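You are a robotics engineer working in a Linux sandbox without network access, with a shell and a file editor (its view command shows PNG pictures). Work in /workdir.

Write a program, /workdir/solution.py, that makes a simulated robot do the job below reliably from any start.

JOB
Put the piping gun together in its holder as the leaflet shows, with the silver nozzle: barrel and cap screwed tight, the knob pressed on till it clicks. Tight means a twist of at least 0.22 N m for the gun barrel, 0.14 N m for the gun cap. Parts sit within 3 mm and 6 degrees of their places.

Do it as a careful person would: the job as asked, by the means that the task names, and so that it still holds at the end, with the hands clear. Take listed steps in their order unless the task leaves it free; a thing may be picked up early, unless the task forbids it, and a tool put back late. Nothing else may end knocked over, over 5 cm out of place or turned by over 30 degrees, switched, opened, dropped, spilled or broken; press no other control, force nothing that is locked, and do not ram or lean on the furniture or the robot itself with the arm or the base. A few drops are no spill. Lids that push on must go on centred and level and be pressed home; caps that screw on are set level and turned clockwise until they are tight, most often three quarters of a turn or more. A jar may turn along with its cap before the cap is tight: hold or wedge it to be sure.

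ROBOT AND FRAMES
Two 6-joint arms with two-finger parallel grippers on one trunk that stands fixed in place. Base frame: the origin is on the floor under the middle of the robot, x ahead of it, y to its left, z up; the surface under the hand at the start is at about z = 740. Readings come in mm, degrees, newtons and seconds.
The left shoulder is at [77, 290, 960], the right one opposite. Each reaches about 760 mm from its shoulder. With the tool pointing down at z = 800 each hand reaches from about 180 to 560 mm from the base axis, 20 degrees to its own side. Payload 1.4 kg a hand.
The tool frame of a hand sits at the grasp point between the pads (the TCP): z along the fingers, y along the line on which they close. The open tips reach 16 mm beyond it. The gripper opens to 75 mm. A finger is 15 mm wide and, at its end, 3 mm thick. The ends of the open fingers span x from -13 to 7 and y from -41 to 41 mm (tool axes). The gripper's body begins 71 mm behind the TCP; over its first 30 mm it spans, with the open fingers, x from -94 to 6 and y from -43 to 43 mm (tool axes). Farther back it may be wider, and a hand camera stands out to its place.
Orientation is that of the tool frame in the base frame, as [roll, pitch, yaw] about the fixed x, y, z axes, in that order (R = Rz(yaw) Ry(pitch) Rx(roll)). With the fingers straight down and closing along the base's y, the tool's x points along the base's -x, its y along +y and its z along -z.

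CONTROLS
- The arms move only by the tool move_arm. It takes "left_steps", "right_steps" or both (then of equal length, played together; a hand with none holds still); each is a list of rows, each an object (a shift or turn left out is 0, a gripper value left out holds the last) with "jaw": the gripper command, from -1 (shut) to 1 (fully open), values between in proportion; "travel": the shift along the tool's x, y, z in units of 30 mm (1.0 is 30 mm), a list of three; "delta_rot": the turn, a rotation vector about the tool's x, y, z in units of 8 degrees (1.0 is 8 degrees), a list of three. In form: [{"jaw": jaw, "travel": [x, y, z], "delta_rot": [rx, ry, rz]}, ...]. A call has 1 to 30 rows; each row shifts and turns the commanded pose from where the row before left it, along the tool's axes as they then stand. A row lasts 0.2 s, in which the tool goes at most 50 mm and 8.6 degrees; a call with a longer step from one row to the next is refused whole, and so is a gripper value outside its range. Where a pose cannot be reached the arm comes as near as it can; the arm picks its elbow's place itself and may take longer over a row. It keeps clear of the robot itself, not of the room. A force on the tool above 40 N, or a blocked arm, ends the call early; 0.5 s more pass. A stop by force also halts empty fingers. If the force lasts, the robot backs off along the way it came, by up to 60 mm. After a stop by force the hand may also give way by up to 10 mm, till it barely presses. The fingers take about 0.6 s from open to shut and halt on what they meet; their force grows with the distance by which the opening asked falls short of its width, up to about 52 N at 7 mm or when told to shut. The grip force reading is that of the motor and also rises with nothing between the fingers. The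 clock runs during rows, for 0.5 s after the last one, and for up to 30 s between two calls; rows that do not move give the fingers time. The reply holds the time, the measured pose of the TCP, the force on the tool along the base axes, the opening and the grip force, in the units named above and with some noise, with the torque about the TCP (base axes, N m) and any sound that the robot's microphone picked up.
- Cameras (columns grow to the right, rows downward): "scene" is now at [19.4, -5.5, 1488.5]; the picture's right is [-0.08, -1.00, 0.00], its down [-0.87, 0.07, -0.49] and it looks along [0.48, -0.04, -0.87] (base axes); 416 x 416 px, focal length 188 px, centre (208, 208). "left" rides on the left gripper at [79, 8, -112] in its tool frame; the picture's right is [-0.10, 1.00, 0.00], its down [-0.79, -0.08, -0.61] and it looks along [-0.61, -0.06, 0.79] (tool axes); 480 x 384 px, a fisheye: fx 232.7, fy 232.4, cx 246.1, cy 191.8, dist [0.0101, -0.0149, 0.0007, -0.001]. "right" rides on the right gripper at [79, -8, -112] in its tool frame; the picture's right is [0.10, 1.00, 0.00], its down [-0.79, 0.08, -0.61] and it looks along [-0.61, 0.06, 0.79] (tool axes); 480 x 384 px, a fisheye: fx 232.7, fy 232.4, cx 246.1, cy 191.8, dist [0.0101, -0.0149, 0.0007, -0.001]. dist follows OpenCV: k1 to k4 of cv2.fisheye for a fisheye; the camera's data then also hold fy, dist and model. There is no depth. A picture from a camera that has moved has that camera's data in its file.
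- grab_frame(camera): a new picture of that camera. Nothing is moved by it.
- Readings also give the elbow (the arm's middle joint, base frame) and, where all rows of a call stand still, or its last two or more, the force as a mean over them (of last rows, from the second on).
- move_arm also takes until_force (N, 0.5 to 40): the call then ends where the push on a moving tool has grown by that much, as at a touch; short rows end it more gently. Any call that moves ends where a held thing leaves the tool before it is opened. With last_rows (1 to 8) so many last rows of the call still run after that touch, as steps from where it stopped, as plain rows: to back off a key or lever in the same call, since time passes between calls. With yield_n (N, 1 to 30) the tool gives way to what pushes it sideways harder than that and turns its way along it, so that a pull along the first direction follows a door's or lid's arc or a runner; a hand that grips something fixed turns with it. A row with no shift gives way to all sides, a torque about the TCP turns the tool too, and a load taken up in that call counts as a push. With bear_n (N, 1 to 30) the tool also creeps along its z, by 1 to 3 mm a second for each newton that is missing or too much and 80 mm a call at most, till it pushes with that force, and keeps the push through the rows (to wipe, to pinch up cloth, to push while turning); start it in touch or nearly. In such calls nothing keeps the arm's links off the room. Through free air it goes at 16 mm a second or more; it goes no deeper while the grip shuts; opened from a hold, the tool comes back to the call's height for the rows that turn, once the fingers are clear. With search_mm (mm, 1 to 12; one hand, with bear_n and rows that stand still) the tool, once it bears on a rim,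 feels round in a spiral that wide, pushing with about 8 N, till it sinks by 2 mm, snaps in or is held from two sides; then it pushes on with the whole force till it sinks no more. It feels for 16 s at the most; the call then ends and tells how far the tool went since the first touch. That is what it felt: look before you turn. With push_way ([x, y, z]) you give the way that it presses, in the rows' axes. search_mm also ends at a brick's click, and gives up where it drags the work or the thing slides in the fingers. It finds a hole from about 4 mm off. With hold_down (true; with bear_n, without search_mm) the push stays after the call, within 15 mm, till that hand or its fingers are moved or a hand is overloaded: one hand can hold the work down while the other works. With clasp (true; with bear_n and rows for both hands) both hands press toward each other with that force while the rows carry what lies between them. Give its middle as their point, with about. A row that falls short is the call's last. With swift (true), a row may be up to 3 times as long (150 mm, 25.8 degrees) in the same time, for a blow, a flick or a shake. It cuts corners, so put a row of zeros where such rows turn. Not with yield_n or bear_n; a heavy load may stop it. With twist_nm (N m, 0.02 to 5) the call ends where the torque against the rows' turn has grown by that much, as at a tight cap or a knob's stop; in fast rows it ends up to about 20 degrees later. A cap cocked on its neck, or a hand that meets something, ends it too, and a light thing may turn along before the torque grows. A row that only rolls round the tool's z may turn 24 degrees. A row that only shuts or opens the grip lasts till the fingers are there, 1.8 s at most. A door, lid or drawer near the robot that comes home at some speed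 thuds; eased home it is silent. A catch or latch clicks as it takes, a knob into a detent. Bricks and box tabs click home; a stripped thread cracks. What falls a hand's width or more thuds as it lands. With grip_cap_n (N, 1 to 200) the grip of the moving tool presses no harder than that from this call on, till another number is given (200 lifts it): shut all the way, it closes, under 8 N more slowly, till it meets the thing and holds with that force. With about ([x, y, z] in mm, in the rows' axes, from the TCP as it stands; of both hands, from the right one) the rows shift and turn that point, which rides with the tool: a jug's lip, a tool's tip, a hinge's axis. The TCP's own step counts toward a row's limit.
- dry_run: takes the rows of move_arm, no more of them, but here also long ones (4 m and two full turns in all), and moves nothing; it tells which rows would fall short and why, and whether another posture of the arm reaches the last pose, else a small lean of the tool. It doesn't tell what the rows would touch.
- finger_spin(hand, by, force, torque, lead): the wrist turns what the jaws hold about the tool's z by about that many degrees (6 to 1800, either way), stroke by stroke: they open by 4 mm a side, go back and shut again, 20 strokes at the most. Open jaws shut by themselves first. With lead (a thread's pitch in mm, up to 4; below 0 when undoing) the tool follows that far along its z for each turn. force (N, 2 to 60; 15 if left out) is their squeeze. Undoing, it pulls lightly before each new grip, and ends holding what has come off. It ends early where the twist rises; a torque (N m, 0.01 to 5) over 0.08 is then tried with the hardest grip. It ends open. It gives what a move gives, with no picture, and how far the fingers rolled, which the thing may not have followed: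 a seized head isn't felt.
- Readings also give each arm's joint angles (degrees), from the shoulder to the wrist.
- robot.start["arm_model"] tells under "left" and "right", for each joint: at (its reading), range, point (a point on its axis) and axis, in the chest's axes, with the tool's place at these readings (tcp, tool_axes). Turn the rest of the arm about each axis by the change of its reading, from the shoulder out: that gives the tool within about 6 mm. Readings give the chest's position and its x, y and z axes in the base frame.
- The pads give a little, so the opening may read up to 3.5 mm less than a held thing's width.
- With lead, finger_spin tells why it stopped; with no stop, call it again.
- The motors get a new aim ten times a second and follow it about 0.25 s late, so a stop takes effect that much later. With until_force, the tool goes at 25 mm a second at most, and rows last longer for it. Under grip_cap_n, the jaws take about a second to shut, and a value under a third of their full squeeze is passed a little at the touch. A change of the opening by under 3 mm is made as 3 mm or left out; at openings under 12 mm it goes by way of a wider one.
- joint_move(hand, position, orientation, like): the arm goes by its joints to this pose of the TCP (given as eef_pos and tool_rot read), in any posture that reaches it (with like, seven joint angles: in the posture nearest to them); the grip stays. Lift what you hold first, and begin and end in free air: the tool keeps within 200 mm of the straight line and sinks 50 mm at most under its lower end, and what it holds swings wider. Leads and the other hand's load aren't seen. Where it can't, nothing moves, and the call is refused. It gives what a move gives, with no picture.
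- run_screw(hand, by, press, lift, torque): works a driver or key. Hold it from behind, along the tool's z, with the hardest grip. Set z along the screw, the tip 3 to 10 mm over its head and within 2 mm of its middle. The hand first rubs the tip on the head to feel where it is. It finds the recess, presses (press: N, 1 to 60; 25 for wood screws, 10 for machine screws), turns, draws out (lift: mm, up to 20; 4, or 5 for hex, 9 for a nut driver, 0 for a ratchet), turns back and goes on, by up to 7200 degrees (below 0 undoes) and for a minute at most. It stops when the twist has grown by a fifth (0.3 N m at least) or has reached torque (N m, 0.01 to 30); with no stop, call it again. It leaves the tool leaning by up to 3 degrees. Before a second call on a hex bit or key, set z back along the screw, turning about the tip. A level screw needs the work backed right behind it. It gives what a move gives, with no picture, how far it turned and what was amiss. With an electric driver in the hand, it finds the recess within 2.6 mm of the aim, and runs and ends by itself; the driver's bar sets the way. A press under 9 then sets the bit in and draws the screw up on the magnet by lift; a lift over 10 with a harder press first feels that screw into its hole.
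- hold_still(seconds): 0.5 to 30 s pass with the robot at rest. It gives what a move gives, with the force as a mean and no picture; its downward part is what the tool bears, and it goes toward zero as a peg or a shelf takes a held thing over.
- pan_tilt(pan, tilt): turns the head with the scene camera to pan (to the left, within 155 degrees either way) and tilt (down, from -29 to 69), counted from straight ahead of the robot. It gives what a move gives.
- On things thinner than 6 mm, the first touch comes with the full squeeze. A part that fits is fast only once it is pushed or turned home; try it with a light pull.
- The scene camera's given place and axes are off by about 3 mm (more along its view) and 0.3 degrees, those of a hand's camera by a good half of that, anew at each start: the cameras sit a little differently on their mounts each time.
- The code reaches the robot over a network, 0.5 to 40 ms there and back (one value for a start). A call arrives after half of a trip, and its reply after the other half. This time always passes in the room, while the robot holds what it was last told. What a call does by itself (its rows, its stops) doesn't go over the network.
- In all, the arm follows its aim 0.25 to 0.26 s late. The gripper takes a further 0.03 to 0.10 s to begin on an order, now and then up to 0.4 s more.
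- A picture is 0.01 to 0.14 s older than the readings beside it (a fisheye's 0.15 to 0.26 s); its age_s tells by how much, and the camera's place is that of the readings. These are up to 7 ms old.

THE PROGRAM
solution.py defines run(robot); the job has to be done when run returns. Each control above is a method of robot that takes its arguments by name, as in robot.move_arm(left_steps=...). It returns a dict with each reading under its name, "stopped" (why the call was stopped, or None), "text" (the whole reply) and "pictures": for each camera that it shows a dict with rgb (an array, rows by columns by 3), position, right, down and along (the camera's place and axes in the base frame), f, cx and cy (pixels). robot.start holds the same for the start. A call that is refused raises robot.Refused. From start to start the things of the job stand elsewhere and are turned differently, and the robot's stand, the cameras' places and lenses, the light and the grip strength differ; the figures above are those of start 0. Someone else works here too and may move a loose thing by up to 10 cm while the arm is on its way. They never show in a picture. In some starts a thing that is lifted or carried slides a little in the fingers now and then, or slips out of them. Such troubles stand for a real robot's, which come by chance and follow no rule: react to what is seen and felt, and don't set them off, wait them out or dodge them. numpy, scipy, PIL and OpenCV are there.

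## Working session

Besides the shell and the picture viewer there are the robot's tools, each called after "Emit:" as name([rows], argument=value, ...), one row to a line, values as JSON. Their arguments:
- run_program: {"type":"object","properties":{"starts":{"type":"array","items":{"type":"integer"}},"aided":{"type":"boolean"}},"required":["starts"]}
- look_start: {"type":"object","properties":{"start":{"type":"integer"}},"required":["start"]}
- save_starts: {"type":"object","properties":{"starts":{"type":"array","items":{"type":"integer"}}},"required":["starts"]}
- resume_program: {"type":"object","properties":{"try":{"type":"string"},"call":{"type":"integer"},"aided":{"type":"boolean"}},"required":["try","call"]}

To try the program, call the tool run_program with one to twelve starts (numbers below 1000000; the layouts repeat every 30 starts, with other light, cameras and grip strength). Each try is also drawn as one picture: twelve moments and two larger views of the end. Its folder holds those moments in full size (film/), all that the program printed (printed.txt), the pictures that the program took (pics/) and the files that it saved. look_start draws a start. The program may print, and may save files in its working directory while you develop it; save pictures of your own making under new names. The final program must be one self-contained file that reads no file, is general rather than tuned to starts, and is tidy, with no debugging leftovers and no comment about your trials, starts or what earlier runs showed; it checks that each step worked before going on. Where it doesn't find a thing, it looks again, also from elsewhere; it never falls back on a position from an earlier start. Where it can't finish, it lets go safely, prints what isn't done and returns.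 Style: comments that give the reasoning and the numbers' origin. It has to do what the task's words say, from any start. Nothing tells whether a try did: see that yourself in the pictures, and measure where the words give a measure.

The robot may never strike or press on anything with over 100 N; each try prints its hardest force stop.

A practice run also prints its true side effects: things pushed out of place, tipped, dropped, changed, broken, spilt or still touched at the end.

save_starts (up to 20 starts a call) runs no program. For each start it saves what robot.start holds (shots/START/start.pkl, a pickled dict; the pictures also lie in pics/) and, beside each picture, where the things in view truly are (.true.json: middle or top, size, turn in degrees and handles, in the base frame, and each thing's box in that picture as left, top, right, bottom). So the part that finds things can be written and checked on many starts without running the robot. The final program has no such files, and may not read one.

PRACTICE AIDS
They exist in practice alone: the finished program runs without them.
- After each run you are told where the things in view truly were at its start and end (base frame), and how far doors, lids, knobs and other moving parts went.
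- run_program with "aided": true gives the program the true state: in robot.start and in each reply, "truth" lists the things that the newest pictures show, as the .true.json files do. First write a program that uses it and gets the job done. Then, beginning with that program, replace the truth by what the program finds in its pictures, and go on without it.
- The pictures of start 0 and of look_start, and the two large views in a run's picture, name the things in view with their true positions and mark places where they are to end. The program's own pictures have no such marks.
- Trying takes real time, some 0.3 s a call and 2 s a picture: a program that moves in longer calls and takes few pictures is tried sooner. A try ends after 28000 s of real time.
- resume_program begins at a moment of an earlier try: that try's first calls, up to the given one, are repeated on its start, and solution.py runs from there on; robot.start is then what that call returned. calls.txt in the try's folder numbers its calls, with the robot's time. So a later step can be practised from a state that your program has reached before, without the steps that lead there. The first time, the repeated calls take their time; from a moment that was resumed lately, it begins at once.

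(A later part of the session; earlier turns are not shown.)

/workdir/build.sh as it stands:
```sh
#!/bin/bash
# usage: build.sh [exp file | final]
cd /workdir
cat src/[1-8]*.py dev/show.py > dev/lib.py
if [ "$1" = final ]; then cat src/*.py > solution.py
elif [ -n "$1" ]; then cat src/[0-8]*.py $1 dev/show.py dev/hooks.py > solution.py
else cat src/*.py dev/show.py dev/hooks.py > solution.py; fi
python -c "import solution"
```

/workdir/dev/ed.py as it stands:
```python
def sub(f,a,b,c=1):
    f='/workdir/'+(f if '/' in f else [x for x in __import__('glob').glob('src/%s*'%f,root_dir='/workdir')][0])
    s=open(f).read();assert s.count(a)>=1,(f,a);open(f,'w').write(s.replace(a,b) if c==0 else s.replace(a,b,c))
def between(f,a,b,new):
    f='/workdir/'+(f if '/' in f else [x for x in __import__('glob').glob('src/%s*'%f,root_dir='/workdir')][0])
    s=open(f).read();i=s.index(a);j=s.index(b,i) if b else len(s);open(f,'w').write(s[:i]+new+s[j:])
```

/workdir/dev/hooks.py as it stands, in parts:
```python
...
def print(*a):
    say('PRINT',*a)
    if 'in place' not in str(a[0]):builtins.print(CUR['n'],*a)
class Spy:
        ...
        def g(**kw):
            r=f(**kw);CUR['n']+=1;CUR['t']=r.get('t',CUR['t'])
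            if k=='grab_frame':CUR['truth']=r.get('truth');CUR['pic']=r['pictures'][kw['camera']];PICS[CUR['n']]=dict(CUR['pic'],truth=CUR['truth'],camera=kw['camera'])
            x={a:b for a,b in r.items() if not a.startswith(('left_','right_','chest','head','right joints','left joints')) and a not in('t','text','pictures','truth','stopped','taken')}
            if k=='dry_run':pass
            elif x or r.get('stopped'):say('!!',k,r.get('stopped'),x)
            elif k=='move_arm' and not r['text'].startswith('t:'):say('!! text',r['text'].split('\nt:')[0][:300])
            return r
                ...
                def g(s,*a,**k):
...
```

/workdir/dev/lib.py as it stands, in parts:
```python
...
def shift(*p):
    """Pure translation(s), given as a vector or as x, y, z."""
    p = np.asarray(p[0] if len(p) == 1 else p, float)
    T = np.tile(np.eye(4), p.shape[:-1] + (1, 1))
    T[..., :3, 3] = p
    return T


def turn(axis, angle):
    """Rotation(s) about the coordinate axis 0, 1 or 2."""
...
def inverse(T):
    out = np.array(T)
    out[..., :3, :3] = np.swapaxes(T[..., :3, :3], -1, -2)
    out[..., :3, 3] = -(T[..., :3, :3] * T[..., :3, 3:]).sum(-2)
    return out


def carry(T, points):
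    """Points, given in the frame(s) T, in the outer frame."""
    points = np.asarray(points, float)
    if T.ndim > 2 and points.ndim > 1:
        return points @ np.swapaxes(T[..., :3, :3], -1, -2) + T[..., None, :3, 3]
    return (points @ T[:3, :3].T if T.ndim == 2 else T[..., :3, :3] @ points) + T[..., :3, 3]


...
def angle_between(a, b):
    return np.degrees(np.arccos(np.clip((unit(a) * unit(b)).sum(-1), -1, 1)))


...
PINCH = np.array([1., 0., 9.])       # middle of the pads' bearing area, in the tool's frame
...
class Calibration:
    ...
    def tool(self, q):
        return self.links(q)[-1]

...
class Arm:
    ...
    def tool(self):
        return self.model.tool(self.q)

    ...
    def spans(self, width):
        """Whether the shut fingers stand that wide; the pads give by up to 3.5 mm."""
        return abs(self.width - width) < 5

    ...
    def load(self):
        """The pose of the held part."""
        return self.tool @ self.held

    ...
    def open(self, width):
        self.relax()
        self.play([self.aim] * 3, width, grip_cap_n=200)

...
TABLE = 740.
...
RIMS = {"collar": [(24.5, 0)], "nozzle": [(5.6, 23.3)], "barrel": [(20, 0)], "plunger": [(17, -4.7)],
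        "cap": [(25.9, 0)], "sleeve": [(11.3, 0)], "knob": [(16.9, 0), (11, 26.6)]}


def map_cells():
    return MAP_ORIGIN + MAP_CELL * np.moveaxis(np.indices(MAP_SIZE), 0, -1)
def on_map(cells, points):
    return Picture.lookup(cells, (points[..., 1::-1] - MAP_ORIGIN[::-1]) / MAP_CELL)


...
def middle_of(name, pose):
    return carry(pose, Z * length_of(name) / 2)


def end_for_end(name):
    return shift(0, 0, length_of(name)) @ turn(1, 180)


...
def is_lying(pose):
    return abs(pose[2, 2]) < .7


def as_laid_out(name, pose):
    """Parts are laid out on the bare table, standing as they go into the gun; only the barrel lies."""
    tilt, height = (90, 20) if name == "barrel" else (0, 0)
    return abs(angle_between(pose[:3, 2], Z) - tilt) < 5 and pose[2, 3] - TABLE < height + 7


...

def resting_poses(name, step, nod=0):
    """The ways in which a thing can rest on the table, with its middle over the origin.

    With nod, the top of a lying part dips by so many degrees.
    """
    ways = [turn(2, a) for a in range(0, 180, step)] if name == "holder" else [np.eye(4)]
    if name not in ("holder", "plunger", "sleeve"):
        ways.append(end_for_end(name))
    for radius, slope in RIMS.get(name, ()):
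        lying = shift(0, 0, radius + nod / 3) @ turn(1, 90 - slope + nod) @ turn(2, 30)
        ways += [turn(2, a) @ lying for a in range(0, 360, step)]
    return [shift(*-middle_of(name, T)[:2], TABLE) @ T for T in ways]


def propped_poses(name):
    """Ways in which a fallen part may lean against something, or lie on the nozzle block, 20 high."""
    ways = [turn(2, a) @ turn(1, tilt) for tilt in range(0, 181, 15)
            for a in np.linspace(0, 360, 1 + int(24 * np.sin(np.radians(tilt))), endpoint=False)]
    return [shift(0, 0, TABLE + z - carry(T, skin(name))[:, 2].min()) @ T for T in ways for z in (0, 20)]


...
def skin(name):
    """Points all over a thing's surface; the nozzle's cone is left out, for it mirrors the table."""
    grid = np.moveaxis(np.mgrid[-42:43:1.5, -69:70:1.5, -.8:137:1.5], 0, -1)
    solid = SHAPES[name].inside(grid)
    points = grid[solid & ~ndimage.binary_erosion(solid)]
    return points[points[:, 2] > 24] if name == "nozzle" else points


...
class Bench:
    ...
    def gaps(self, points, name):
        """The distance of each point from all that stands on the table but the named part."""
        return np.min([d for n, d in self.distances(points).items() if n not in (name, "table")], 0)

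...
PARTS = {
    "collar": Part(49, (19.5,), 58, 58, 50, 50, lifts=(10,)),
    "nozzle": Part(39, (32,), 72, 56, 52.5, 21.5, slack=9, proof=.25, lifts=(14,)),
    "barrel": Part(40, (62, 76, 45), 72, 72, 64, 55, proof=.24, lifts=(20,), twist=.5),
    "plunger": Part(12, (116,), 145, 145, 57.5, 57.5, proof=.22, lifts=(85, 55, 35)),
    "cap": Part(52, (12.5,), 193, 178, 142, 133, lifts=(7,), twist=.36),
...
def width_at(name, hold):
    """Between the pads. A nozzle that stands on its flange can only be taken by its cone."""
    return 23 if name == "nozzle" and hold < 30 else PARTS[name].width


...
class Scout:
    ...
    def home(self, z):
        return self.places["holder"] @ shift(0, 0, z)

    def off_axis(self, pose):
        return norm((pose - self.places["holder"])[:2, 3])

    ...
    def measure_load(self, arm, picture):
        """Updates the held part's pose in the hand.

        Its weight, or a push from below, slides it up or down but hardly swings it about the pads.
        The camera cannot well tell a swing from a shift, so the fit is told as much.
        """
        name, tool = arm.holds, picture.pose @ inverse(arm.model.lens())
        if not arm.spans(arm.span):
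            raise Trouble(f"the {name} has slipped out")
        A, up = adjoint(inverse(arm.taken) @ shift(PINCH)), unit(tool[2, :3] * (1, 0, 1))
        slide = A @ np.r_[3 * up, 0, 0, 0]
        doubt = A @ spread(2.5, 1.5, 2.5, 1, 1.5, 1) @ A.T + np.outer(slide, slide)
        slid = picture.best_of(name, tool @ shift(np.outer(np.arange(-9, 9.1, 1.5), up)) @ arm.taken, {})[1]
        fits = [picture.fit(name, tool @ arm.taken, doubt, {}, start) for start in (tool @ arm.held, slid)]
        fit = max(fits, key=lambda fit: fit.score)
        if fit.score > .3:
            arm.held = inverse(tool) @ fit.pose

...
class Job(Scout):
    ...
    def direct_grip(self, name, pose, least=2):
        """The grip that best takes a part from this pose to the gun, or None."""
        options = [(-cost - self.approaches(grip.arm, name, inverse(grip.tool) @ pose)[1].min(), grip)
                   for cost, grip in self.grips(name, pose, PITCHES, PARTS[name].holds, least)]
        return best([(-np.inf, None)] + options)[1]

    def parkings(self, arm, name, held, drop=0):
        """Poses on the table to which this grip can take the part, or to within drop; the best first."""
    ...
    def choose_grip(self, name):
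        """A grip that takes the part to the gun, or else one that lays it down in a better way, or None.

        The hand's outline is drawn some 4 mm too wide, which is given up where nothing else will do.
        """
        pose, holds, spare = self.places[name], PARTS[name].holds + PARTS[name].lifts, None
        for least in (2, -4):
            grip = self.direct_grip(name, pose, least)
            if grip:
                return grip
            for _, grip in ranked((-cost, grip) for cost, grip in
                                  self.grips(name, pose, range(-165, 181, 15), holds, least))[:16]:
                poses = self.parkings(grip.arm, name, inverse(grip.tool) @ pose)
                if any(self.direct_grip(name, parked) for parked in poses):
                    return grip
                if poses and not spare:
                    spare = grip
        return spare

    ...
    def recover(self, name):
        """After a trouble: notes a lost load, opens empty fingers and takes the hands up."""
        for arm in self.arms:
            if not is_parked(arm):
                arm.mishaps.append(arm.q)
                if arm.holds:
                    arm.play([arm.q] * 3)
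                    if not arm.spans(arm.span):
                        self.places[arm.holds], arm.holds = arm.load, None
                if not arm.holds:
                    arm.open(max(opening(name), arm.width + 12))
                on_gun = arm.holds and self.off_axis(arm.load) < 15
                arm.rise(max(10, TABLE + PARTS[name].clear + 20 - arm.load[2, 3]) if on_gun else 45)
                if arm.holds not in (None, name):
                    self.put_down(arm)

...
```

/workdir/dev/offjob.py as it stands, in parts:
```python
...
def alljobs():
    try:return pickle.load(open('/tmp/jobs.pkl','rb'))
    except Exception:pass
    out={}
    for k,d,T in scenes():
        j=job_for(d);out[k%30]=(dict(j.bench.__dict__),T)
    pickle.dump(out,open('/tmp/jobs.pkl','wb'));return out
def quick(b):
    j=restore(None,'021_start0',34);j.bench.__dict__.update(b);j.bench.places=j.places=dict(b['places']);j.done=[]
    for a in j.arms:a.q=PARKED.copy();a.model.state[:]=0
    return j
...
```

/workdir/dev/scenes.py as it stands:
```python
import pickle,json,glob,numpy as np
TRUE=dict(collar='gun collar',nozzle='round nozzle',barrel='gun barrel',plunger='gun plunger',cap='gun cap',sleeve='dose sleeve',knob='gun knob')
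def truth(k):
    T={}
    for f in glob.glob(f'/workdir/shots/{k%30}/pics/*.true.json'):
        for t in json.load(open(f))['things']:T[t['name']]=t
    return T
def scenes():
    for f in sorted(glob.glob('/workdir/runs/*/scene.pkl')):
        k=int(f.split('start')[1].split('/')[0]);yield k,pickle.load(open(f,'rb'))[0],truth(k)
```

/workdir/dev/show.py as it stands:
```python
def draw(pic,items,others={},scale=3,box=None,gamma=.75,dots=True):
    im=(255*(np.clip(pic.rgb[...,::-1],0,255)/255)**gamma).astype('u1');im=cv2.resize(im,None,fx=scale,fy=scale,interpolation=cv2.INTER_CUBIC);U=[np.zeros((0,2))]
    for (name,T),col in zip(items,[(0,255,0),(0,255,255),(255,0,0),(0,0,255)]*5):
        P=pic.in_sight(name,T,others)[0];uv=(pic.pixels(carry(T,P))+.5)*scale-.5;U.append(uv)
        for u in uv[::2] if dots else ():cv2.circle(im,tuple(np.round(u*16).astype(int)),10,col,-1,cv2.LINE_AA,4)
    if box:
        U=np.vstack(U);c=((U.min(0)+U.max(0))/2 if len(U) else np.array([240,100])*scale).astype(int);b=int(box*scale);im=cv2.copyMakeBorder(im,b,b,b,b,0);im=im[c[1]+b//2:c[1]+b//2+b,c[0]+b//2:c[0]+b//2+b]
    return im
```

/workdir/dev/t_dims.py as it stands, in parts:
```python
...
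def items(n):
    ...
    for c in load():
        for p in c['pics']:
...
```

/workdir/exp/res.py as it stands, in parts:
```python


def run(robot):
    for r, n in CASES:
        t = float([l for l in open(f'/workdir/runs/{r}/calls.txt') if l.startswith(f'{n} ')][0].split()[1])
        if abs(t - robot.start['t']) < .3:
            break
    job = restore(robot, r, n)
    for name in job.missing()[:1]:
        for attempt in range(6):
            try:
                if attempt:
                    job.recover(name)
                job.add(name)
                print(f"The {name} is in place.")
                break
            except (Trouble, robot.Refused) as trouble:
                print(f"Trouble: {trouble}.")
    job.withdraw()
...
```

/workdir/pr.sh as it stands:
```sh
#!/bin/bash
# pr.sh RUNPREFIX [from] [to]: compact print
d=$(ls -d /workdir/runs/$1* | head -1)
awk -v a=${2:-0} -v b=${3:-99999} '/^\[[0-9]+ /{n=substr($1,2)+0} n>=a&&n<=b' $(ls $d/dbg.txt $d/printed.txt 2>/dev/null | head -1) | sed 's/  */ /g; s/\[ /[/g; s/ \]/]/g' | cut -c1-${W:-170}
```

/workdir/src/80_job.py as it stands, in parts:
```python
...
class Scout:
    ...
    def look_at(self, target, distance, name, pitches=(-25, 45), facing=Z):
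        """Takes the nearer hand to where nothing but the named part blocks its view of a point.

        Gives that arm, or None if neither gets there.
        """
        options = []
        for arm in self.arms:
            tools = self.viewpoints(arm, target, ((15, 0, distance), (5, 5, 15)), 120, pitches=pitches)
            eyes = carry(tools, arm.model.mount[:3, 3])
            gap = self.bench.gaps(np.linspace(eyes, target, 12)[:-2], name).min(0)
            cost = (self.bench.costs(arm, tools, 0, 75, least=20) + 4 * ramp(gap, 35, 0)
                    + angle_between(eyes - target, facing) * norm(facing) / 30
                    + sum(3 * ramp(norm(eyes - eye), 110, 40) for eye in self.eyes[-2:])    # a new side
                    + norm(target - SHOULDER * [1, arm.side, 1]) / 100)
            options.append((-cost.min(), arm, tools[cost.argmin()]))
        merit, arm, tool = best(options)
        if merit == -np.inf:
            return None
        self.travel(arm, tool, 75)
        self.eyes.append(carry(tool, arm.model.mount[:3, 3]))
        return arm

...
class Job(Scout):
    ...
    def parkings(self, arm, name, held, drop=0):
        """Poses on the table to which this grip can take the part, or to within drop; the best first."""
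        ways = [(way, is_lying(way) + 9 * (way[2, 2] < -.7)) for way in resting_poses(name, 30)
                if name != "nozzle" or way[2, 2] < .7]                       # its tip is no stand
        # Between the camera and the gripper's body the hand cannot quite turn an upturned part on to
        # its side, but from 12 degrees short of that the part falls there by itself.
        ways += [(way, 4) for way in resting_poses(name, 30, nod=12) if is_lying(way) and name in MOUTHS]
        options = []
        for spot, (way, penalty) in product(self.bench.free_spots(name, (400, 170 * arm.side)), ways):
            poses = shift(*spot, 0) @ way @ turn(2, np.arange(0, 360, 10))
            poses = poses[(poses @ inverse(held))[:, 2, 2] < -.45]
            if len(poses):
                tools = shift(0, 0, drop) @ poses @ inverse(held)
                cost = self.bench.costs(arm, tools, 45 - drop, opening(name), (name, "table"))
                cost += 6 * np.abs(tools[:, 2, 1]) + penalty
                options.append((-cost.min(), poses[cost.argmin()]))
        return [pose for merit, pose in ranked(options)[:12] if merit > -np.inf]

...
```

```bash
cd /workdir && PYTHONPATH=dev python - <<'E'
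from ed import *
between('60','def resting_poses(name, step, nod=0):','def propped_poses','''def resting_poses(name, step):
    """The ways in which a thing can rest on the table, with its middle over the origin."""
    ways = [turn(2, a) for a in range(0, 180, step)] if name == "holder" else [np.eye(4)]
    if name not in ("holder", "plunger", "sleeve"):
        ways.append(end_for_end(name))
    for radius, slope in RIMS.get(name, ()):
        lying = shift(0, 0, radius) @ turn(1, 90 - slope) @ turn(2, 30)
        ways += [turn(2, a) @ lying for a in range(0, 360, step)]
    return [shift(*-middle_of(name, T)[:2], TABLE) @ T for T in ways]


def toppling_poses(name):
    """Ways to let go of an upturned part so that it falls on to its side, and not back."""
    ways = turn(2, np.arange(0, 360, 30)) @ turn(1, TOPPLES[name]) @ turn(2, 30) if name in TOPPLES else ()
    return [shift(*-middle_of(name, T)[:2], TABLE - carry(T, skin(name))[:, 2].min()) @ T for T in ways]


''')
sub('60','''"knob": [(16.9, 0), (11, 26.6)]}
''','''"knob": [(16.9, 0), (11, 26.6)]}
# Tilts at which an upturned part's middle is 10 degrees or more past the rim that it stood on.
TOPPLES = {"collar": 102, "nozzle": 108, "cap": 102, "knob": 102}
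''')
between('80','''        # Between the camera and the gripper's body the hand cannot quite''','''        options = []
        for spot''','''        # Between its camera and its body the hand cannot quite turn an upturned part on to its side.
        ways += [(way, 4) for way in toppling_poses(name)]
''')
E
./build.sh exp/res.py; sed -n 470,492p src/80_job.py; cat dev/offjob.py
```

```text
        return best([(-np.inf, None)] + options)[1]

    def parkings(self, arm, name, held, drop=0):
        """Poses on the table to which this grip can take the part, or to within drop; the best first."""
        ways = [(way, is_lying(way) + 9 * (way[2, 2] < -.7)) for way in resting_poses(name, 30)
                if name != "nozzle" or way[2, 2] < .7]                       # its tip is no stand
        # Between its camera and its body the hand cannot quite turn an upturned part on to its side.
        ways += [(way, 4) for way in toppling_poses(name)]
        options = []
        for spot, (way, penalty) in product(self.bench.free_spots(name, (400, 170 * arm.side)), ways):
            poses = shift(*spot, 0) @ way @ turn(2, np.arange(0, 360, 10))
            poses = poses[(poses @ inverse(held))[:, 2, 2] < -.45]
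            if len(poses):
                tools = shift(0, 0, drop) @ poses @ inverse(held)
                cost = self.bench.costs(arm, tools, 45 - drop, opening(name), (name, "table"))
                cost += 6 * np.abs(tools[:, 2, 1]) + penalty
                options.append((-cost.min(), poses[cost.argmin()]))
        return [pose for merit, pose in ranked(options)[:12] if merit > -np.inf]

    def choose_grip(self, name):
        """A grip that takes the part to the gun, or else one that lays it down in a better way, or None.

        The hand's outline is drawn some 4 mm too wide, which is given up where nothing else will do.
import sys;sys.path.insert(0,'/workdir/dev');sys.path.insert(0,'/workdir')
import solution as S
from solution import *
from scenes import truth,scenes
S.say=lambda *a:None
class Fake:
    def __init__(s,d):s.d=d
    def pan_tilt(s,**k):pass
    def grab_frame(s,camera):return {'pictures':{'scene':s.d}}
def job_for(d):
    j=restore(Fake(d),'021_start0',34);j.bench=Bench();j.places=j.bench.places;j.done=[]
    for a in j.arms:a.q=PARKED.copy();a.anchor=lambda:None;a.glide=lambda *a,**k:None;a.model.state[:]=0
    j.first_survey();return j
def alljobs():
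    try:return pickle.load(open('/tmp/jobs.pkl','rb'))
    except Exception:pass
    out={}
    for k,d,T in scenes():
        j=job_for(d);out[k%30]=(dict(j.bench.__dict__),T)
    pickle.dump(out,open('/tmp/jobs.pkl','wb'));return out
def quick(b):
    j=restore(None,'021_start0',34);j.bench.__dict__.update(b);j.bench.places=j.places=dict(b['places']);j.done=[]
    for a in j.arms:a.q=PARKED.copy();a.model.state[:]=0
    return j
from builtins import print
```

```bash
cd /workdir && PYTHONPATH=dev python - <<'E'
from ed import *
sub('80','''                if any(self.direct_grip(name, parked) for parked in poses):
                    return grip
''','''                if any(is_upturned(pose) > is_upturned(parked) or self.direct_grip(name, parked)
                       for parked in poses):
                    return grip
''')
sub('80','''is_lying(way) + 9 * (way[2, 2] < -.7))''','''is_lying(way) + 9 * is_upturned(way))''')
sub('60','''def as_laid_out(''','''def is_upturned(pose):
    return pose[2, 2] < -.7


def as_laid_out(''')
E
./build.sh exp/res.py
cat > dev/t_upt.py <<'E'
from offjob import *
import time
rng=np.random.default_rng(0)
for k,(b,T) in sorted(alljobs().items())[:int(sys.argv[2])]:
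    j=quick(b);n=sys.argv[1]
    for m in PARTS:
        if m==n:break
        j.places[m]=j.home(PARTS[m].seat);j.done.append(m)
    while True:
        p=j.places['holder'][:2,3]+rng.uniform(-170,170,2)
        if j.bench.gaps(np.array([*p,750.]),n)>45 and on_map(j.bench.open_cells,np.array([*p,750.])) and p[0]>220:break
    j.places[n]=w=shift(*p,0)@[x for x in resting_poses(n,90) if is_upturned(x)][0]
    t=time.time();g=j.choose_grip(n)
    if not g:print(k,p.round(),'none');continue
    held=inverse(g.tool)@w;ps=j.parkings(g.arm,n,held)+j.parkings(g.arm,n,held,drop=10)
    pose=next((pose for pose in ps if j.direct_grip(n,pose)),ps[0]);T=pose@inverse(held)
    print(k,p.round(),g.arm.name,'x_z %.2f y_z %.2f'%(g.tool[2,0],g.tool[2,1]),'pinch z %.0f'%carry(g.tool,PINCH)[2],'-> tilt %.0f'%angle_between(pose[:3,2],Z),'x_z %.2f y_z %.2f'%(T[2,0],T[2,1]),'%.1fs'%(time.time()-t))
E
cd dev && python t_upt.py nozzle 14
```

```text
0 [ 271. -167.] right x_z 0.26 y_z 0.00 pinch z 759 -> tilt 108 x_z -0.62 y_z -0.61 1.4s
1 [495. 186.] left x_z -0.50 y_z 0.00 pinch z 759 -> tilt 108 x_z 0.67 y_z 0.00 1.0s
2 [ 587. -171.] right x_z -0.71 y_z -0.00 pinch z 759 -> tilt 108 x_z 0.45 y_z 0.00 1.0s
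3 [ 509. -107.] right x_z -0.71 y_z -0.00 pinch z 759 -> tilt 108 x_z 0.45 y_z 0.00 1.4s
4 [513. -60.] right x_z -0.71 y_z -0.00 pinch z 759 -> tilt 108 x_z 0.45 y_z 0.00 1.2s
5 [227. -75.] right x_z 0.50 y_z 0.00 pinch z 759 -> tilt 108 x_z -0.67 y_z -0.00 1.3s
6 [605. 165.] left x_z -0.71 y_z 0.00 pinch z 759 -> tilt 108 x_z 0.45 y_z 0.00 1.0s
7 [260.  23.] left x_z 0.26 y_z 0.00 pinch z 759 -> tilt 108 x_z -0.72 y_z 0.48 1.4s
8 [293. -57.] right x_z 0.50 y_z -0.00 pinch z 759 -> tilt 108 x_z -0.67 y_z -0.00 1.5s
9 [298. 167.] left x_z 0.50 y_z 0.00 pinch z 759 -> tilt 108 x_z -0.67 y_z 0.00 1.3s
10 [ 376. -166.] right x_z 0.50 y_z 0.00 pinch z 759 -> tilt 108 x_z -0.67 y_z 0.00 1.7s
11 [ 345. -149.] right x_z 0.50 y_z 0.00 pinch z 759 -> tilt 108 x_z -0.67 y_z -0.00 1.4s
12 [333. 200.] left x_z -0.50 y_z 0.00 pinch z 759 -> tilt 108 x_z 0.67 y_z 0.00 1.4s
13 [ 444. -228.] right x_z 0.26 y_z 0.00 pinch z 759 -> tilt 108 x_z -0.62 y_z -0.61 1.2s
```

```bash
cd /workdir && PYTHONPATH=dev python - <<'E'
from ed import *
sub('80','lifts=(14,))','lifts=(19,))')
sub('80','return 23 if name','return 25 if name')
E
sed -i 's/range(6)/range(9)/' exp/res.py; ./build.sh exp/res.py; cd dev && python t_upt.py nozzle 8
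```

```text
0 [ 271. -167.] right x_z 0.26 y_z 0.00 pinch z 754 -> tilt 108 x_z -0.62 y_z -0.61 1.4s
1 [495. 186.] left x_z 0.26 y_z 0.00 pinch z 754 -> tilt 108 x_z -0.72 y_z 0.48 1.0s
2 [ 587. -171.] right x_z 0.50 y_z 0.00 pinch z 754 -> tilt 108 x_z -0.67 y_z -0.00 1.6s
3 [ 509. -107.] right x_z 0.50 y_z 0.00 pinch z 754 -> tilt 108 x_z -0.67 y_z -0.00 1.2s
4 [513. -60.] right x_z 0.26 y_z 0.00 pinch z 754 -> tilt 108 x_z -0.62 y_z -0.61 1.0s
5 [227. -75.] right x_z 0.50 y_z 0.00 pinch z 754 -> tilt 108 x_z -0.67 y_z -0.00 1.2s
6 [605. 165.] left x_z 0.50 y_z -0.00 pinch z 754 -> tilt 108 x_z -0.67 y_z -0.00 0.9s
7 [260.  23.] left x_z 0.26 y_z 0.00 pinch z 754 -> tilt 108 x_z -0.62 y_z 0.61 1.3s
```

Emit:
resume_program(try="035_start239", call=187, aided=true)

```text
start 239: the program ran to its end; ended at 443 s after 96 calls; force stops 0; side effects: none; picture: runs/040_start239/film.png
truly, at the start (base frame, mm): gun collar middle [227.0, 260.0, 752.0], turned 168.0 degrees; round nozzle middle [269.0, 63.0, 757.0], turned 25.0 degrees; gun plunger middle [260.0, 172.0, 807.0], turned -2.0 degrees; dose sleeve middle [559.0, 140.0, 751.0], turned 56.0 degrees; gun barrel middle [457.0, 24.0, 760.0], turned -99.0 degrees; gun cap middle [448.0, -89.0, 749.0], turned 115.0 degrees; gun knob middle [519.0, -64.0, 752.0], turned -170.0 degrees; star nozzle middle [375.0, 254.0, 762.0], turned -90.0 degrees; nozzle block middle [375.0, 290.0, 750.0], turned -90.0 degrees; mill crank middle [290.0, 590.0, 749.0], turned 0.0 degrees
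truly, at the end (base frame, mm): gun collar middle [385.0, 100.0, 802.0], turned 150.0 degrees; round nozzle middle [385.0, 100.0, 778.0], turned -157.0 degrees; gun plunger middle [260.0, 172.0, 807.0], turned -2.0 degrees; dose sleeve middle [559.0, 140.0, 751.0], turned 56.0 degrees; gun barrel middle [457.0, 24.0, 760.0], turned -99.0 degrees; gun cap middle [448.0, -89.0, 749.0], turned 115.0 degrees; gun knob middle [519.0, -64.0, 752.0], turned -170.0 degrees; mill crank middle [290.0, 590.0, 749.0], turned 0.0 degrees; thumb nut middle [280.0, 675.0, 748.0], turned -90.0 degrees; long shaft roller middle [403.0, 632.0, 770.0], turned 16.0 degrees; thumb nut middle [280.0, 735.0, 748.0], turned -90.0 degrees; nozzle block middle [375.0, 290.0, 750.0], turned -90.0 degrees; star nozzle middle [375.0, 254.0, 762.0], turned -90.0 degrees; roller rest middle [445.0, 655.0, 747.0], turned -90.0 degrees; short shaft roller middle [487.0, 655.0, 770.0], turned 1.0 degrees
225 Trouble: the nozzle has to be taken anew.
```

Emit:
resume_program(try="035_start234", call=151, aided=true)

```text
start 234: the program ran to its end; ended at 451 s after 115 calls; force stops 0; side effects: none; picture: runs/041_start234/film.png
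truly, at the start (base frame, mm): gun collar middle [350.0, 237.0, 752.0], turned -153.0 degrees; round nozzle middle [583.0, 286.0, 757.0], turned 93.0 degrees; gun plunger middle [362.0, -113.0, 807.0], turned 99.0 degrees; dose sleeve middle [487.0, -20.0, 751.0], turned 136.0 degrees; gun barrel middle [372.0, 5.0, 760.0], turned 131.0 degrees; gun cap middle [582.0, 133.0, 749.0], turned -127.0 degrees; gun knob middle [572.0, -76.0, 752.0], turned -161.0 degrees; star nozzle middle [475.0, 254.0, 762.0], turned -90.0 degrees; nozzle block middle [475.0, 290.0, 750.0], turned -90.0 degrees
truly, at the end (base frame, mm): gun collar middle [485.0, 99.0, 802.0], turned -150.0 degrees; round nozzle middle [686.0, 258.0, 757.0], turned 111.0 degrees; gun plunger middle [362.0, -113.0, 807.0], turned 99.0 degrees; gun barrel middle [372.0, 5.0, 760.0], turned 131.0 degrees; gun cap middle [582.0, 133.0, 749.0], turned -127.0 degrees; mill crank middle [390.0, 590.0, 749.0], turned 0.0 degrees; thumb nut middle [380.0, 675.0, 748.0], turned -90.0 degrees; long shaft roller middle [503.0, 632.0, 770.0], turned 16.0 degrees; nozzle block middle [475.0, 290.0, 750.0], turned -90.0 degrees; star nozzle middle [475.0, 254.0, 762.0], turned -90.0 degrees; roller rest middle [545.0, 655.0, 747.0], turned -90.0 degrees; short shaft roller middle [587.0, 655.0, 770.0], turned 1.0 degrees
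160 Trouble: the nozzle was where no grip takes it.
172 Trouble: the nozzle was where no grip takes it.
184 Trouble: the nozzle was where no grip takes it.
196 Trouble: the nozzle was where no grip takes it.
208 Trouble: the nozzle was where no grip takes it.
220 Trouble: the nozzle was where no grip takes it.
238 Trouble: the nozzle was where no grip takes it.
250 Trouble: the nozzle was where no grip takes it.
262 Trouble: the nozzle was where no grip takes it.
```

Emit:
resume_program(try="035_start217", call=261, aided=true)

```text
start 217: the program ran to its end; ended at 815 s after 338 calls; force stops 0; side effects: none; picture: runs/042_start217/film.png
truly, at the start (base frame, mm): gun collar middle [226.0, 4.0, 752.0], turned 164.0 degrees; round nozzle middle [237.0, -82.0, 757.0], turned 139.0 degrees; gun plunger middle [546.0, -50.0, 807.0], turned -179.0 degrees; dose sleeve middle [528.0, -148.0, 751.0], turned 116.0 degrees; gun barrel middle [444.0, -11.0, 760.0], turned 101.0 degrees; gun cap middle [432.0, -193.0, 749.0], turned 106.0 degrees; gun knob middle [562.0, -248.0, 752.0], turned 5.0 degrees; star nozzle middle [375.0, 104.0, 762.0], turned -90.0 degrees; nozzle block middle [375.0, 140.0, 750.0], turned -90.0 degrees; mill crank middle [290.0, 440.0, 749.0], turned 0.0 degrees; leaflet middle [723.0, -13.0, 873.0], turned -89.0 degrees
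truly, at the end (base frame, mm): gun collar middle [385.0, -50.0, 802.0], turned 88.0 degrees; gun plunger middle [546.0, -50.0, 807.0], turned -179.0 degrees; dose sleeve middle [528.0, -148.0, 751.0], turned 116.0 degrees; gun barrel middle [385.0, -50.0, 840.0], turned 89.0 degrees; gun cap middle [432.0, -193.0, 749.0], turned 106.0 degrees; gun knob middle [562.0, -248.0, 752.0], turned 5.0 degrees; thumb nut middle [280.0, 525.0, 748.0], turned -90.0 degrees; mill crank middle [290.0, 440.0, 749.0], turned 0.0 degrees; thumb nut middle [280.0, 585.0, 748.0], turned -90.0 degrees; long shaft roller middle [403.0, 482.0, 770.0], turned 16.0 degrees; roller rest middle [445.0, 505.0, 747.0], turned -90.0 degrees; short shaft roller middle [487.0, 505.0, 770.0], turned 1.0 degrees
303 Trouble: left hand out of reach, approached as far as the arm can.
327 Trouble: left hand out of reach, approached as far as the arm can.
351 Trouble: left hand out of reach, approached as far as the arm can.
374 Trouble: left hand out of reach, approached as far as the arm can.
399 Trouble: left hand out of reach, approached as far as the arm can.
423 Trouble: left hand out of reach, approached as far as the arm can.
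```

Emit:
resume_program(try="035_start212", call=1061, aided=true)

```text
start 212: the program ran to its end; ended at 1480 s after 72 calls; force stops 0; side effects: none; picture: runs/043_start212/film.png
truly, at the start (base frame, mm): gun collar middle [373.0, -8.0, 752.0], turned 73.0 degrees; round nozzle middle [576.0, 298.0, 757.0], turned -15.0 degrees; gun plunger middle [437.0, -147.0, 807.0], turned 70.0 degrees; dose sleeve middle [283.0, -126.0, 751.0], turned -35.0 degrees; gun barrel middle [360.0, 206.0, 760.0], turned -125.0 degrees; gun cap middle [573.0, 93.0, 749.0], turned -10.0 degrees; gun knob middle [370.0, -184.0, 752.0], turned -70.0 degrees; mill crank middle [390.0, 490.0, 749.0], turned 0.0 degrees; thumb nut middle [380.0, 575.0, 748.0], turned -90.0 degrees; thumb nut middle [380.0, 635.0, 748.0], turned -90.0 degrees; long shaft roller middle [503.0, 532.0, 770.0], turned 16.0 degrees; roller rest middle [545.0, 555.0, 747.0], turned -90.0 degrees; star nozzle middle [475.0, 154.0, 762.0], turned -90.0 degrees; nozzle block middle [475.0, 190.0, 750.0], turned -90.0 degrees; short shaft roller middle [587.0, 555.0, 770.0], turned 1.0 degrees
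truly, at the end (base frame, mm): gun collar middle [485.0, 0.0, 802.0], turned 28.0 degrees; gun plunger middle [486.0, 0.0, 865.0], turned 137.0 degrees; dose sleeve middle [486.0, 0.0, 902.0], turned -68.0 degrees; gun barrel middle [485.0, 0.0, 840.0], turned 8.0 degrees; gun cap middle [485.0, 0.0, 882.0], turned 0.0 degrees; gun knob middle [486.0, 0.0, 935.0], turned -43.0 degrees; mill crank middle [390.0, 490.0, 749.0], turned 0.0 degrees; thumb nut middle [380.0, 575.0, 748.0], turned -90.0 degrees; thumb nut middle [380.0, 635.0, 748.0], turned -90.0 degrees; long shaft roller middle [503.0, 532.0, 770.0], turned 16.0 degrees; roller rest middle [545.0, 555.0, 747.0], turned -90.0 degrees; short shaft roller middle [587.0, 555.0, 770.0], turned 1.0 degrees
```

```bash
cd /workdir && W=200 ./pr.sh 042_start217 261 332 | grep -v "around\|SNAP"; python - <<'E'
import pickle,numpy as np
np.set_printoptions(precision=1,suppress=True,linewidth=200)
d=pickle.load(open('runs/042_start217/log.pkl','rb'))
for e in d['log']:
    if e['kind']=='move' and (295<e['n']<306 or 440<e['n']<452):
        T=e['tool'];print(e['n'],e['t'],e['arm'],e['w'],T[:3,3],'z',T[:3,2].round(2)*10,'q',e['q'],e['F'],e['holds'])
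E
```

```text
[261 0] > add barrel
[261 0] > find barrel
[261 0] > survey
[264 445] > inspect barrel
[267 452] recognise barrel [518.2 278. 760.] tilt 90 head 0 truth [520.0, 282.0, 760.0] yaw 90.0 tilt 90
[267 452] < inspect True
[267 452] > pick barrel
[270 456] fit barrel 0.52 d [0.5 0.49 -0.2 -0.04 0.12 0.] mid [518. 278.8 759.7] tilt 90.0 [520.0, 282.0, 760.0] yaw 90.0 tilt 90
[273 458] fit barrel 0.56 d [-0.04 -0.04 0.3 0.18 -0.02 -0.] mid [518.3 278.6 759.7] tilt 90.1 [520.0, 282.0, 760.0] yaw 90.0 tilt 90
[279 465] fit barrel 0.61 d [0.25 0.56 -0.27 0.17 0.06 -0.02] mid [517.7 278.2 800.8] tilt 90.4 [520.0, 282.0, 801.0] yaw 90.0 tilt 90
[279 465] fit barrel 0.61 d [0.25 0.56 -0.26 0.18 0.06 -0.02] mid [517.7 278.2 800.8] tilt 90.4 [520.0, 282.0, 801.0] yaw 90.0 tilt 90
[279 465] load barrel moved [0.3 0.5 0.1 0. 0.1 0.1] 
[279 465] > put_on left
[281 484] . barrel [0.2 2.5 91.] tilt [0.2 -0.6] spin 30.0 lead [-0.2 -2.5 1.] F [0.7, -0.1, 0.3] Mz 0.01 w 39.00 33.00
[282 484] . barrel [0.2 2.8 86.1] tilt [0.2 -0.5] spin 30.0 lead [-0.2 -2.8 -0.1] F [-0.4, 1.6, 0.8] Mz 0.01 w 39.00 33.00
[284 485] fit holder 0.81 d [-1.24 1.58 0.79 0.02 0.11 -0.01] mid [381.6 -51.9 769.6] tilt 0.1 
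[284 485] fit barrel 0.60 d [0.33 0.32 -0.4 0.09 0.08 -0.02] mid [383.9 -52.2 871.5] tilt 0.5 [387.0, -49.0, 873.0] yaw 101.0 tilt 1
[284 485] fit barrel 0.60 d [0.32 0.31 -0.4 0.07 0.09 -0.02] mid [383.9 -52.2 871.5] tilt 0.4 [387.0, -49.0, 873.0] yaw 101.0 tilt 1
[284 485] load barrel moved [0.1 -0.1 0.2 -0. -0. -0.1] 
[285 486] . barrel [1.1 1.8 81.2] tilt [0.1 -0.2] spin 29.9 lead [-1.1 -1.7 -1.2] F [0.4, 0.4, -0.3] Mz 0.00 w 39.00 32.90
[287 487] fit holder 0.82 d [-0.2 0.35 0.11 -0.02 0.07 -0.06] mid [382.6 -53.1 769.] tilt 0.1 
[287 487] fit barrel 0.60 d [0.36 0.28 -0.41 0.08 0.05 -0.01] mid [383.8 -52. 867.] tilt 0.4 [386.0, -49.0, 868.0] yaw 101.0 tilt 0
[287 487] fit barrel 0.59 d [0.36 0.27 -0.41 0.07 0.05 -0.01] mid [383.8 -52. 867.] tilt 0.4 [386.0, -49.0, 868.0] yaw 101.0 tilt 0
[287 487] load barrel moved [0. -0. 0. -0. -0. 0.] 
[288 488] . barrel [-0.7 0.4 77.9] tilt [0.2 -0.6] spin 29.9 lead [-0.5 -3.3 0.6] F [-0.9, 1.7, -0.3] Mz 0.03 w 39.00 32.70
[289 489] . barrel [-0.5 -0.1 76.3] tilt [0.2 -0.6] spin 29.9 lead [-0.4 -2.9 0.7] F [-0.1, -0.1, 1.3] Mz 0.01 w 39.00 32.90
[290 490] . barrel [-0.2 -0.6 75.9] tilt [0. -0.2] spin 29.9 lead [-0.4 -2.4 -0.5] F [0.4, -1.0, -1.1] Mz 0.03 w 39.00 33.30
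[291 490] . barrel [-0.7 -0.3 73.9] tilt [0.1 -0.4] spin 30.0 lead [0.2 -2.4 0.] F [-1.0, 0.8, 1.3] Mz 0.00 w 39.00 32.90
[292 491] . barrel [-0.9 -0.2 72.7] tilt [0.1 -0.4] spin 29.8 lead [0.7 -2.3 -0.2] F [-0.3, 0.0, 0.8] Mz 0.01 w 39.00 33.10
[293 492] . barrel [-1. 0. 70.2] tilt [0.2 -0.6] spin 29.9 lead [1.3 -2.5 0.8] F [-1.3, 1.2, -0.6] Mz -0.01 w 39.00 33.20
[294 493] . barrel [-1. 0.2 68.6] tilt [0.2 -0.6] spin 29.9 lead [1.8 -2.7 0.8] F [0.3, 0.7, 0.5] Mz 0.03 w 39.00 33.00
[295 493] . barrel [-0.5 -0.7 66.1] tilt [0.1 -0.4] spin 29.9 lead [1.3 -1.8 0.8] F [0.9, -0.1, 0.4] Mz 0.01 w 39.00 32.60
[296 494] . barrel [-0.6 -0.3 64.3] tilt [0.1 -0.4] spin 29.9 lead [1.4 -2.2 0.2] F [-0.5, -0.5, 1.0] Mz 0.00 w 39.00 33.30
[297 495] . barrel [-0.9 0.3 61.4] tilt [0.2 -0.6] spin 29.9 lead [1.7 -2.8 0.6] F [-0.6, -0.6, 0.5] Mz -0.01 w 39.00 32.70
[298 496] . barrel [-0.4 -0.5 61.2] tilt [-0.1 -0.1] spin 29.9 lead [1.2 -1.9 -1.8] F [-0.4, 0.7, 1.3] Mz -0.03 w 39.00 33.50
[299 496] . barrel [-0.1 -0.8 61.1] tilt [-0.2 0.1] spin 29.9 lead [0.9 -1.7 -4.1] F [-1.1, 2.4, 1.6] Mz -0.06 w 39.00 32.30
[300 497] . barrel [0.4 -0.4 61.] tilt [-0.3 0.1] spin 30.5 lead [0.3 -1.9 -6.6] F [-1.5, 0.3, 1.9] Mz -0.04 w 39.00 32.50
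[301 498] . barrel [0.4 -0.1 60.5] tilt [-0.4 -0.] spin 30.5 lead [-2.5 5.3 -14.9] F [-2.0, 1.9, 5.0] Mz 0.03 w 39.00 32.70
[302 499] . barrel [0.1 -0.5 59.8] tilt [-0.2 -0.1] spin 30.3 lead [-3.8 9.8 -20.2] F [-0.9, 0.2, 4.3] Mz 0.00 w 39.00 33.10
[303 500] !! move_arm None {'left hand out of reach, approached as far as the arm can': "row 1 (row 1: the arm would meet the robot's body; short by 6.0 mm and 1.0 degrees)"}
[303 500] . barrel [0.2 -0.8 60.1] tilt [-0.2 -0.] spin 30.3 lead [0.3 0.2 0.1] F [-0.9, 0.1, 5.3] Mz 0.00 w 39.00 32.30
[303 500] < put_on TROUBLE left hand out of reach, approached as far as the arm can
[303 500] < add TROUBLE left hand out of reach, approached as far as the arm can
[303 500] PRINT Trouble: left hand out of reach, approached as far as the arm can.
[303 500] > recover barrel
[304 501] . barrel [0.2 -0.8 60.] tilt [-0.2 -0.] spin 30.3 lead [0. -0. 0.] F [-0.5, 0.8, 5.5] Mz -0.01 w 39.00 33.50
[305 502] . barrel [-2.5 3.2 69.8] tilt [1.7 -3.4] spin 29.3 lead [2.7 -3.9 22.2] F [1.1, -2.7, -2.7] Mz -0.01 w 39.20 32.80
[305 502] > add barrel
[305 502] > put_on left
[307 504] . barrel [-1. 1.5 83.9] tilt [0.5 -1.2] spin 29.6 lead [1. -1.5 8.] F [-0.1, 0.3, -1.3] Mz -0.01 w 39.20 32.90
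[308 504] . barrel [-0.6 0.8 84.3] tilt [0.2 -0.5] spin 29.7 lead [0.6 -0.7 1.7] F [0.4, -0.7, 1.7] Mz -0.03 w 39.00 32.60
[310 506] fit holder 0.87 d [-0.62 -0.37 -0.07 0.01 0.01 -0.12] mid [382.2 -53.9 768.8] tilt 0.0 
[310 506] fit barrel 0.43 d [-0.1 0.35 -0.82 0.03 0.37 -0.02] mid [382.2 -52.7 870.3] tilt 0.7 [386.0, -49.0, 872.0] yaw 101.0 tilt 1
[310 506] fit barrel 0.43 d [-0.09 0.35 -0.81 0.03 0.37 -0.02] mid [382.2 -52.7 870.3] tilt 0.7 [386.0, -49.0, 872.0] yaw 101.0 tilt 1
[310 506] load barrel moved [0.4 0.1 -0.2 0. 0.3 -0.2] 
[311 506] . barrel [-1. 2.6 76.9] tilt [0.4 -0.8] spin 29.6 lead [0.9 -2.6 3.1] F [0.3, 0.4, 0.2] Mz 0.04 w 39.00 32.90
[313 507] fit holder 0.85 d [-0.25 -0.11 0.07 -0. 0.03 -0.06] mid [382.6 -53.6 768.9] tilt 0.0 
[313 507] fit barrel 0.44 d [-0.11 0.39 -0.87 0.06 0.37 -0.02] mid [382.2 -51.6 863.2] tilt 1.0 [385.0, -48.0, 865.0] yaw 101.0 tilt 1
[313 507] fit barrel 0.42 d [-2.07 1.49 7.65 0.89 1.56 -0.01] mid [381.1 -51.9 871.7] tilt 2.2 [385.0, -48.0, 865.0] yaw 101.0 tilt 1
[313 507] load barrel moved [0.1 -0. -0. -0. 0. 0.] 
[314 508] . barrel [0.1 0.2 75.1] tilt [0.4 -0.7] spin 29.7 lead [1.3 -4. 3.3] F [-0.1, 1.7, 0.6] Mz -0.01 w 39.00 32.60
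[315 509] . barrel [0.2 0.2 74.5] tilt [0.4 -0.8] spin 29.7 lead [1.2 -4. 2.4] F [0.5, 0.2, -0.2] Mz 0.03 w 39.00 32.60
[316 510] . barrel [0.5 -0.5 72.8] tilt [0.5 -0.9] spin 29.7 lead [0.8 -3.5 2.6] F [0.0, -0.5, 0.1] Mz -0.01 w 39.00 32.10
[317 510] . barrel [0.4 0.1 70.6] tilt [0.5 -0.9] spin 29.8 lead [0.6 -3.8 3.3] F [-0.1, 0.4, 0.3] Mz 0.00 w 39.00 32.70
[318 511] . barrel [0.4 0.1 69.5] tilt [0.5 -0.9] spin 29.8 lead [0.4 -3.9 2.9] F [0.1, 0.9, 0.1] Mz 0.00 w 39.00 32.80
[319 512] . barrel [0.7 0.2 68.8] tilt [0.4 -0.7] spin 30.0 lead [-0.1 -4.1 2.1] F [-1.2, 2.4, 2.1] Mz -0.05 w 39.00 32.30
[320 513] . barrel [0.9 -0. 68.7] tilt [0.2 -0.5] spin 30.0 lead [-0.3 -3.8 -0.3] F [-1.9, 2.1, 1.8] Mz -0.09 w 39.00 32.70
[321 514] . barrel [0.9 0.3 68.7] tilt [0.1 -0.2] spin 30.4 lead [-0.3 -4.1 -2.8] F [-1.6, 2.1, 2.6] Mz -0.06 w 39.00 32.90
[322 514] . barrel [1.3 0. 68.5] tilt [-0.3 0.3] spin 30.6 lead [-0.7 -3.9 -5.1] F [-2.4, 2.8, 2.4] Mz -0.07 w 39.00 33.20
[323 515] . barrel [-0. -0.7 67.9] tilt [-0.3 0.4] spin 30.9 lead [0.1 -1.7 -8.] F [-2.9, 3.4, 4.7] Mz -0.06 w 39.00 32.70
[324 516] . barrel [0.3 -1. 67.6] tilt [-0.3 0.4] spin 30.9 lead [-2.7 5.4 -15.9] F [-2.6, -1.1, 2.0] Mz 0.02 w 39.00 33.00
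[325 516] . barrel [-1.6 0. 60.6] tilt [0.6 -1.3] spin 30.0 lead [-2.5 8.6 -15.1] F [-0.4, 1.2, 5.4] Mz -0.04 w 39.00 32.70
[326 517] . barrel [-0.4 -1.4 60.4] tilt [-0.2 -0.2] spin 30.1 lead [-1.3 5.2 -15.5] F [-2.2, 1.7, 4.1] Mz -0.01 w 39.20 32.60
[327 518] !! move_arm None {'left hand out of reach, approached as far as the arm can': "row 1 (row 1: the arm would meet the robot's body; short by 5.0 mm and 1.0 degrees)"}
[327 518] . barrel [-0.3 -1. 59.9] tilt [-0. -0.3] spin 30.4 lead [0.7 0.4 0.2] F [-2.6, 1.5, 5.5] Mz -0.05 w 39.00 33.40
[327 518] < put_on TROUBLE left hand out of reach, approached as far as the arm can
[327 518] < add TROUBLE left hand out of reach, approached as far as the arm can
[327 518] PRINT Trouble: left hand out of reach, approached as far as the arm can.
[327 518] > recover barrel
[328 519] . barrel [-0.3 -1. 59.9] tilt [-0.1 -0.3] spin 30.4 lead [-0. 0. -0.1] F [-2.0, 1.7, 5.0] Mz -0.04 w 39.00 32.60
[329 520] . barrel [-2.6 2.8 70.3] tilt [1.7 -4.] spin 29.4 lead [2.3 -3.9 21.7] F [0.8, -1.1, -2.9] Mz -0.04 w 39.00 32.80
[329 520] > add barrel
[329 520] > put_on left
[331 522] . barrel [-2.8 3. 84.3] tilt [0.8 -1.5] spin 29.7 lead [2.8 -3. 7.7] F [-0.5, -0.1, -0.7] Mz -0.01 w 39.00 32.80
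[332 523] . barrel [-2.3 1.5 85.2] tilt [0.5 -0.7] spin 29.6 lead [2.3 -1.5 0.8] F [-0.8, 1.6, 1.1] Mz 0.02 w 39.00 33.00
296 494.2 left 39.0 [378.1 -54.6 866.5] z [10. -0.  0.] q [ 68.4  44.7 124.4 -79.4 160.4  -0.1] [-0.5, -0.5, 1.0] barrel
297 494.9 left 39.0 [378.  -54.2 863.6] z [10. -0.  0.] q [ 68.4  45.1 124.4 -79.5 160.3  -0.1] [-0.6, -0.6, 0.5] barrel
298 495.7 left 39.0 [378.1 -54.5 863.4] z [10.  -0.   0.1] q [ 68.4  45.5 124.3 -80.6 160.3  -0.2] [-0.4, 0.7, 1.3] barrel
299 496.4 left 39.0 [378.3 -54.6 863.2] z [10.  -0.   0.1] q [ 68.4  45.8 124.3 -81.2 160.4  -0.4] [-1.1, 2.4, 1.6] barrel
300 497.2 left 39.0 [378.6 -54.2 863.1] z [10.   0.1  0.1] q [ 68.5  46.1 123.9 -81.4 161.   -0.6] [-1.5, 0.3, 1.9] barrel
301 498.1 left 39.0 [378.6 -54.  862.7] z [10.   0.1  0.1] q [ 68.5  46.2 123.9 -81.6 161.   -0.8] [-2.0, 1.9, 5.0] barrel
302 498.9 left 39.0 [378.6 -54.5 862. ] z [10.   0.1  0.1] q [ 68.5  46.1 123.9 -81.  160.8  -0.5] [-0.9, 0.2, 4.3] barrel
303 499.6 left 39.0 [378.6 -54.7 862.2] z [10.   0.1  0.1] q [ 68.5  46.1 123.8 -81.  160.8  -0.5] [-0.9, 0.1, 5.3] barrel
304 500.8 left 39.0 [378.6 -54.7 862.2] z [10.   0.1  0.1] q [ 68.5  46.1 123.8 -81.  160.8  -0.5] [-0.5, 0.8, 5.5] barrel
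305 501.9 left 39.2 [378.  -54.3 872. ] z [10.  -0.1 -0.2] q [ 68.3  41.6 124.6 -72.4 159.5   0.7] [1.1, -2.7, -2.7] barrel
441 606.4 left 39.0 [378.3 -55.3 871.9] z [9.8 1.7 0.2] q [ 69.8  48.2 116.4 -78.7 171.7  -3.9] [0.6, 0.1, 0.7] barrel
442 607.2 left 39.0 [378.4 -55.4 871.7] z [9.8 1.8 0.3] q [ 69.8  48.5 116.3 -79.7 171.7  -4.4] [-1.6, 0.0, 1.9] barrel
443 607.9 left 39.0 [378.4 -55.3 871.8] z [9.8 1.8 0.3] q [ 69.8  48.6 116.4 -80.2 171.7  -4.4] [-1.8, 1.1, 1.4] barrel
444 608.7 left 39.0 [378.3 -55.2 871.6] z [9.8 1.8 0.3] q [ 69.8  48.8 116.4 -80.9 171.8  -4.4] [-0.4, 0.6, 2.0] barrel
445 609.4 left 39.0 [378.3 -55.  870.7] z [9.8 1.8 0.3] q [ 69.8  48.8 116.4 -80.4 171.9  -4. ] [-0.7, 1.3, 2.7] barrel
446 610.2 left 39.0 [378.2 -55.2 870.5] z [9.8 1.8 0.3] q [ 69.8  48.6 116.4 -79.5 171.9  -3.3] [0.4, -0.5, 2.0] barrel
447 610.9 left 39.0 [378.2 -55.2 870.6] z [9.8 1.8 0.3] q [ 69.8  48.7 116.4 -79.8 171.9  -3.3] [-1.0, -0.1, 4.4] barrel
448 615.1 left 39.0 [378.2 -55.4 870.4] z [9.8 1.7 0.3] q [ 69.8  48.7 116.5 -79.8 171.7  -3.5] [-0.1, 0.2, 4.2] barrel
449 616.0 left 39.0 [378.3 -55.2 871.8] z [9.8 1.8 0.3] q [ 69.8  48.9 116.5 -81.5 171.7  -4.5] [0.8, 0.4, -0.3] barrel
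450 616.8 left 39.0 [378.1 -55.5 871.4] z [9.8 1.7 0.2] q [ 69.8  48.3 116.5 -79.  171.7  -3. ] [-0.4, 0.0, 1.2] barrel
451 617.5 left 39.0 [378.2 -55.2 871.7] z [9.8 1.8 0.3] q [ 69.8  48.3 116.6 -79.3 171.7  -3. ] [-0.3, 0.2, 0.7] barrel
```

```bash
cd /workdir && PYTHONPATH=dev python - <<'E'
from ed import *
sub('80','''        """After a trouble: notes a lost load, opens empty fingers and takes the hands up."""''','''        """After a trouble: lets go of a load that is lost or already in, and takes the hands up."""''')
sub('80','''                    if not arm.spans(arm.span):
                        self.places[arm.holds], arm.holds = arm.load, None
''','''                    is_in = self.off_axis(arm.load) < 3 and arm.load[2, 3] < TABLE + PARTS[arm.holds].rest + 1
                    if is_in or not arm.spans(arm.span):
                        self.places[arm.holds], arm.holds = arm.load, None
''')
E
awk 'length>108 {print FILENAME": "FNR": "length}' src/*.py; ./build.sh exp/res.py
```

```text
src/80_job.py: 449: 109
src/80_job.py: 762: 110
```

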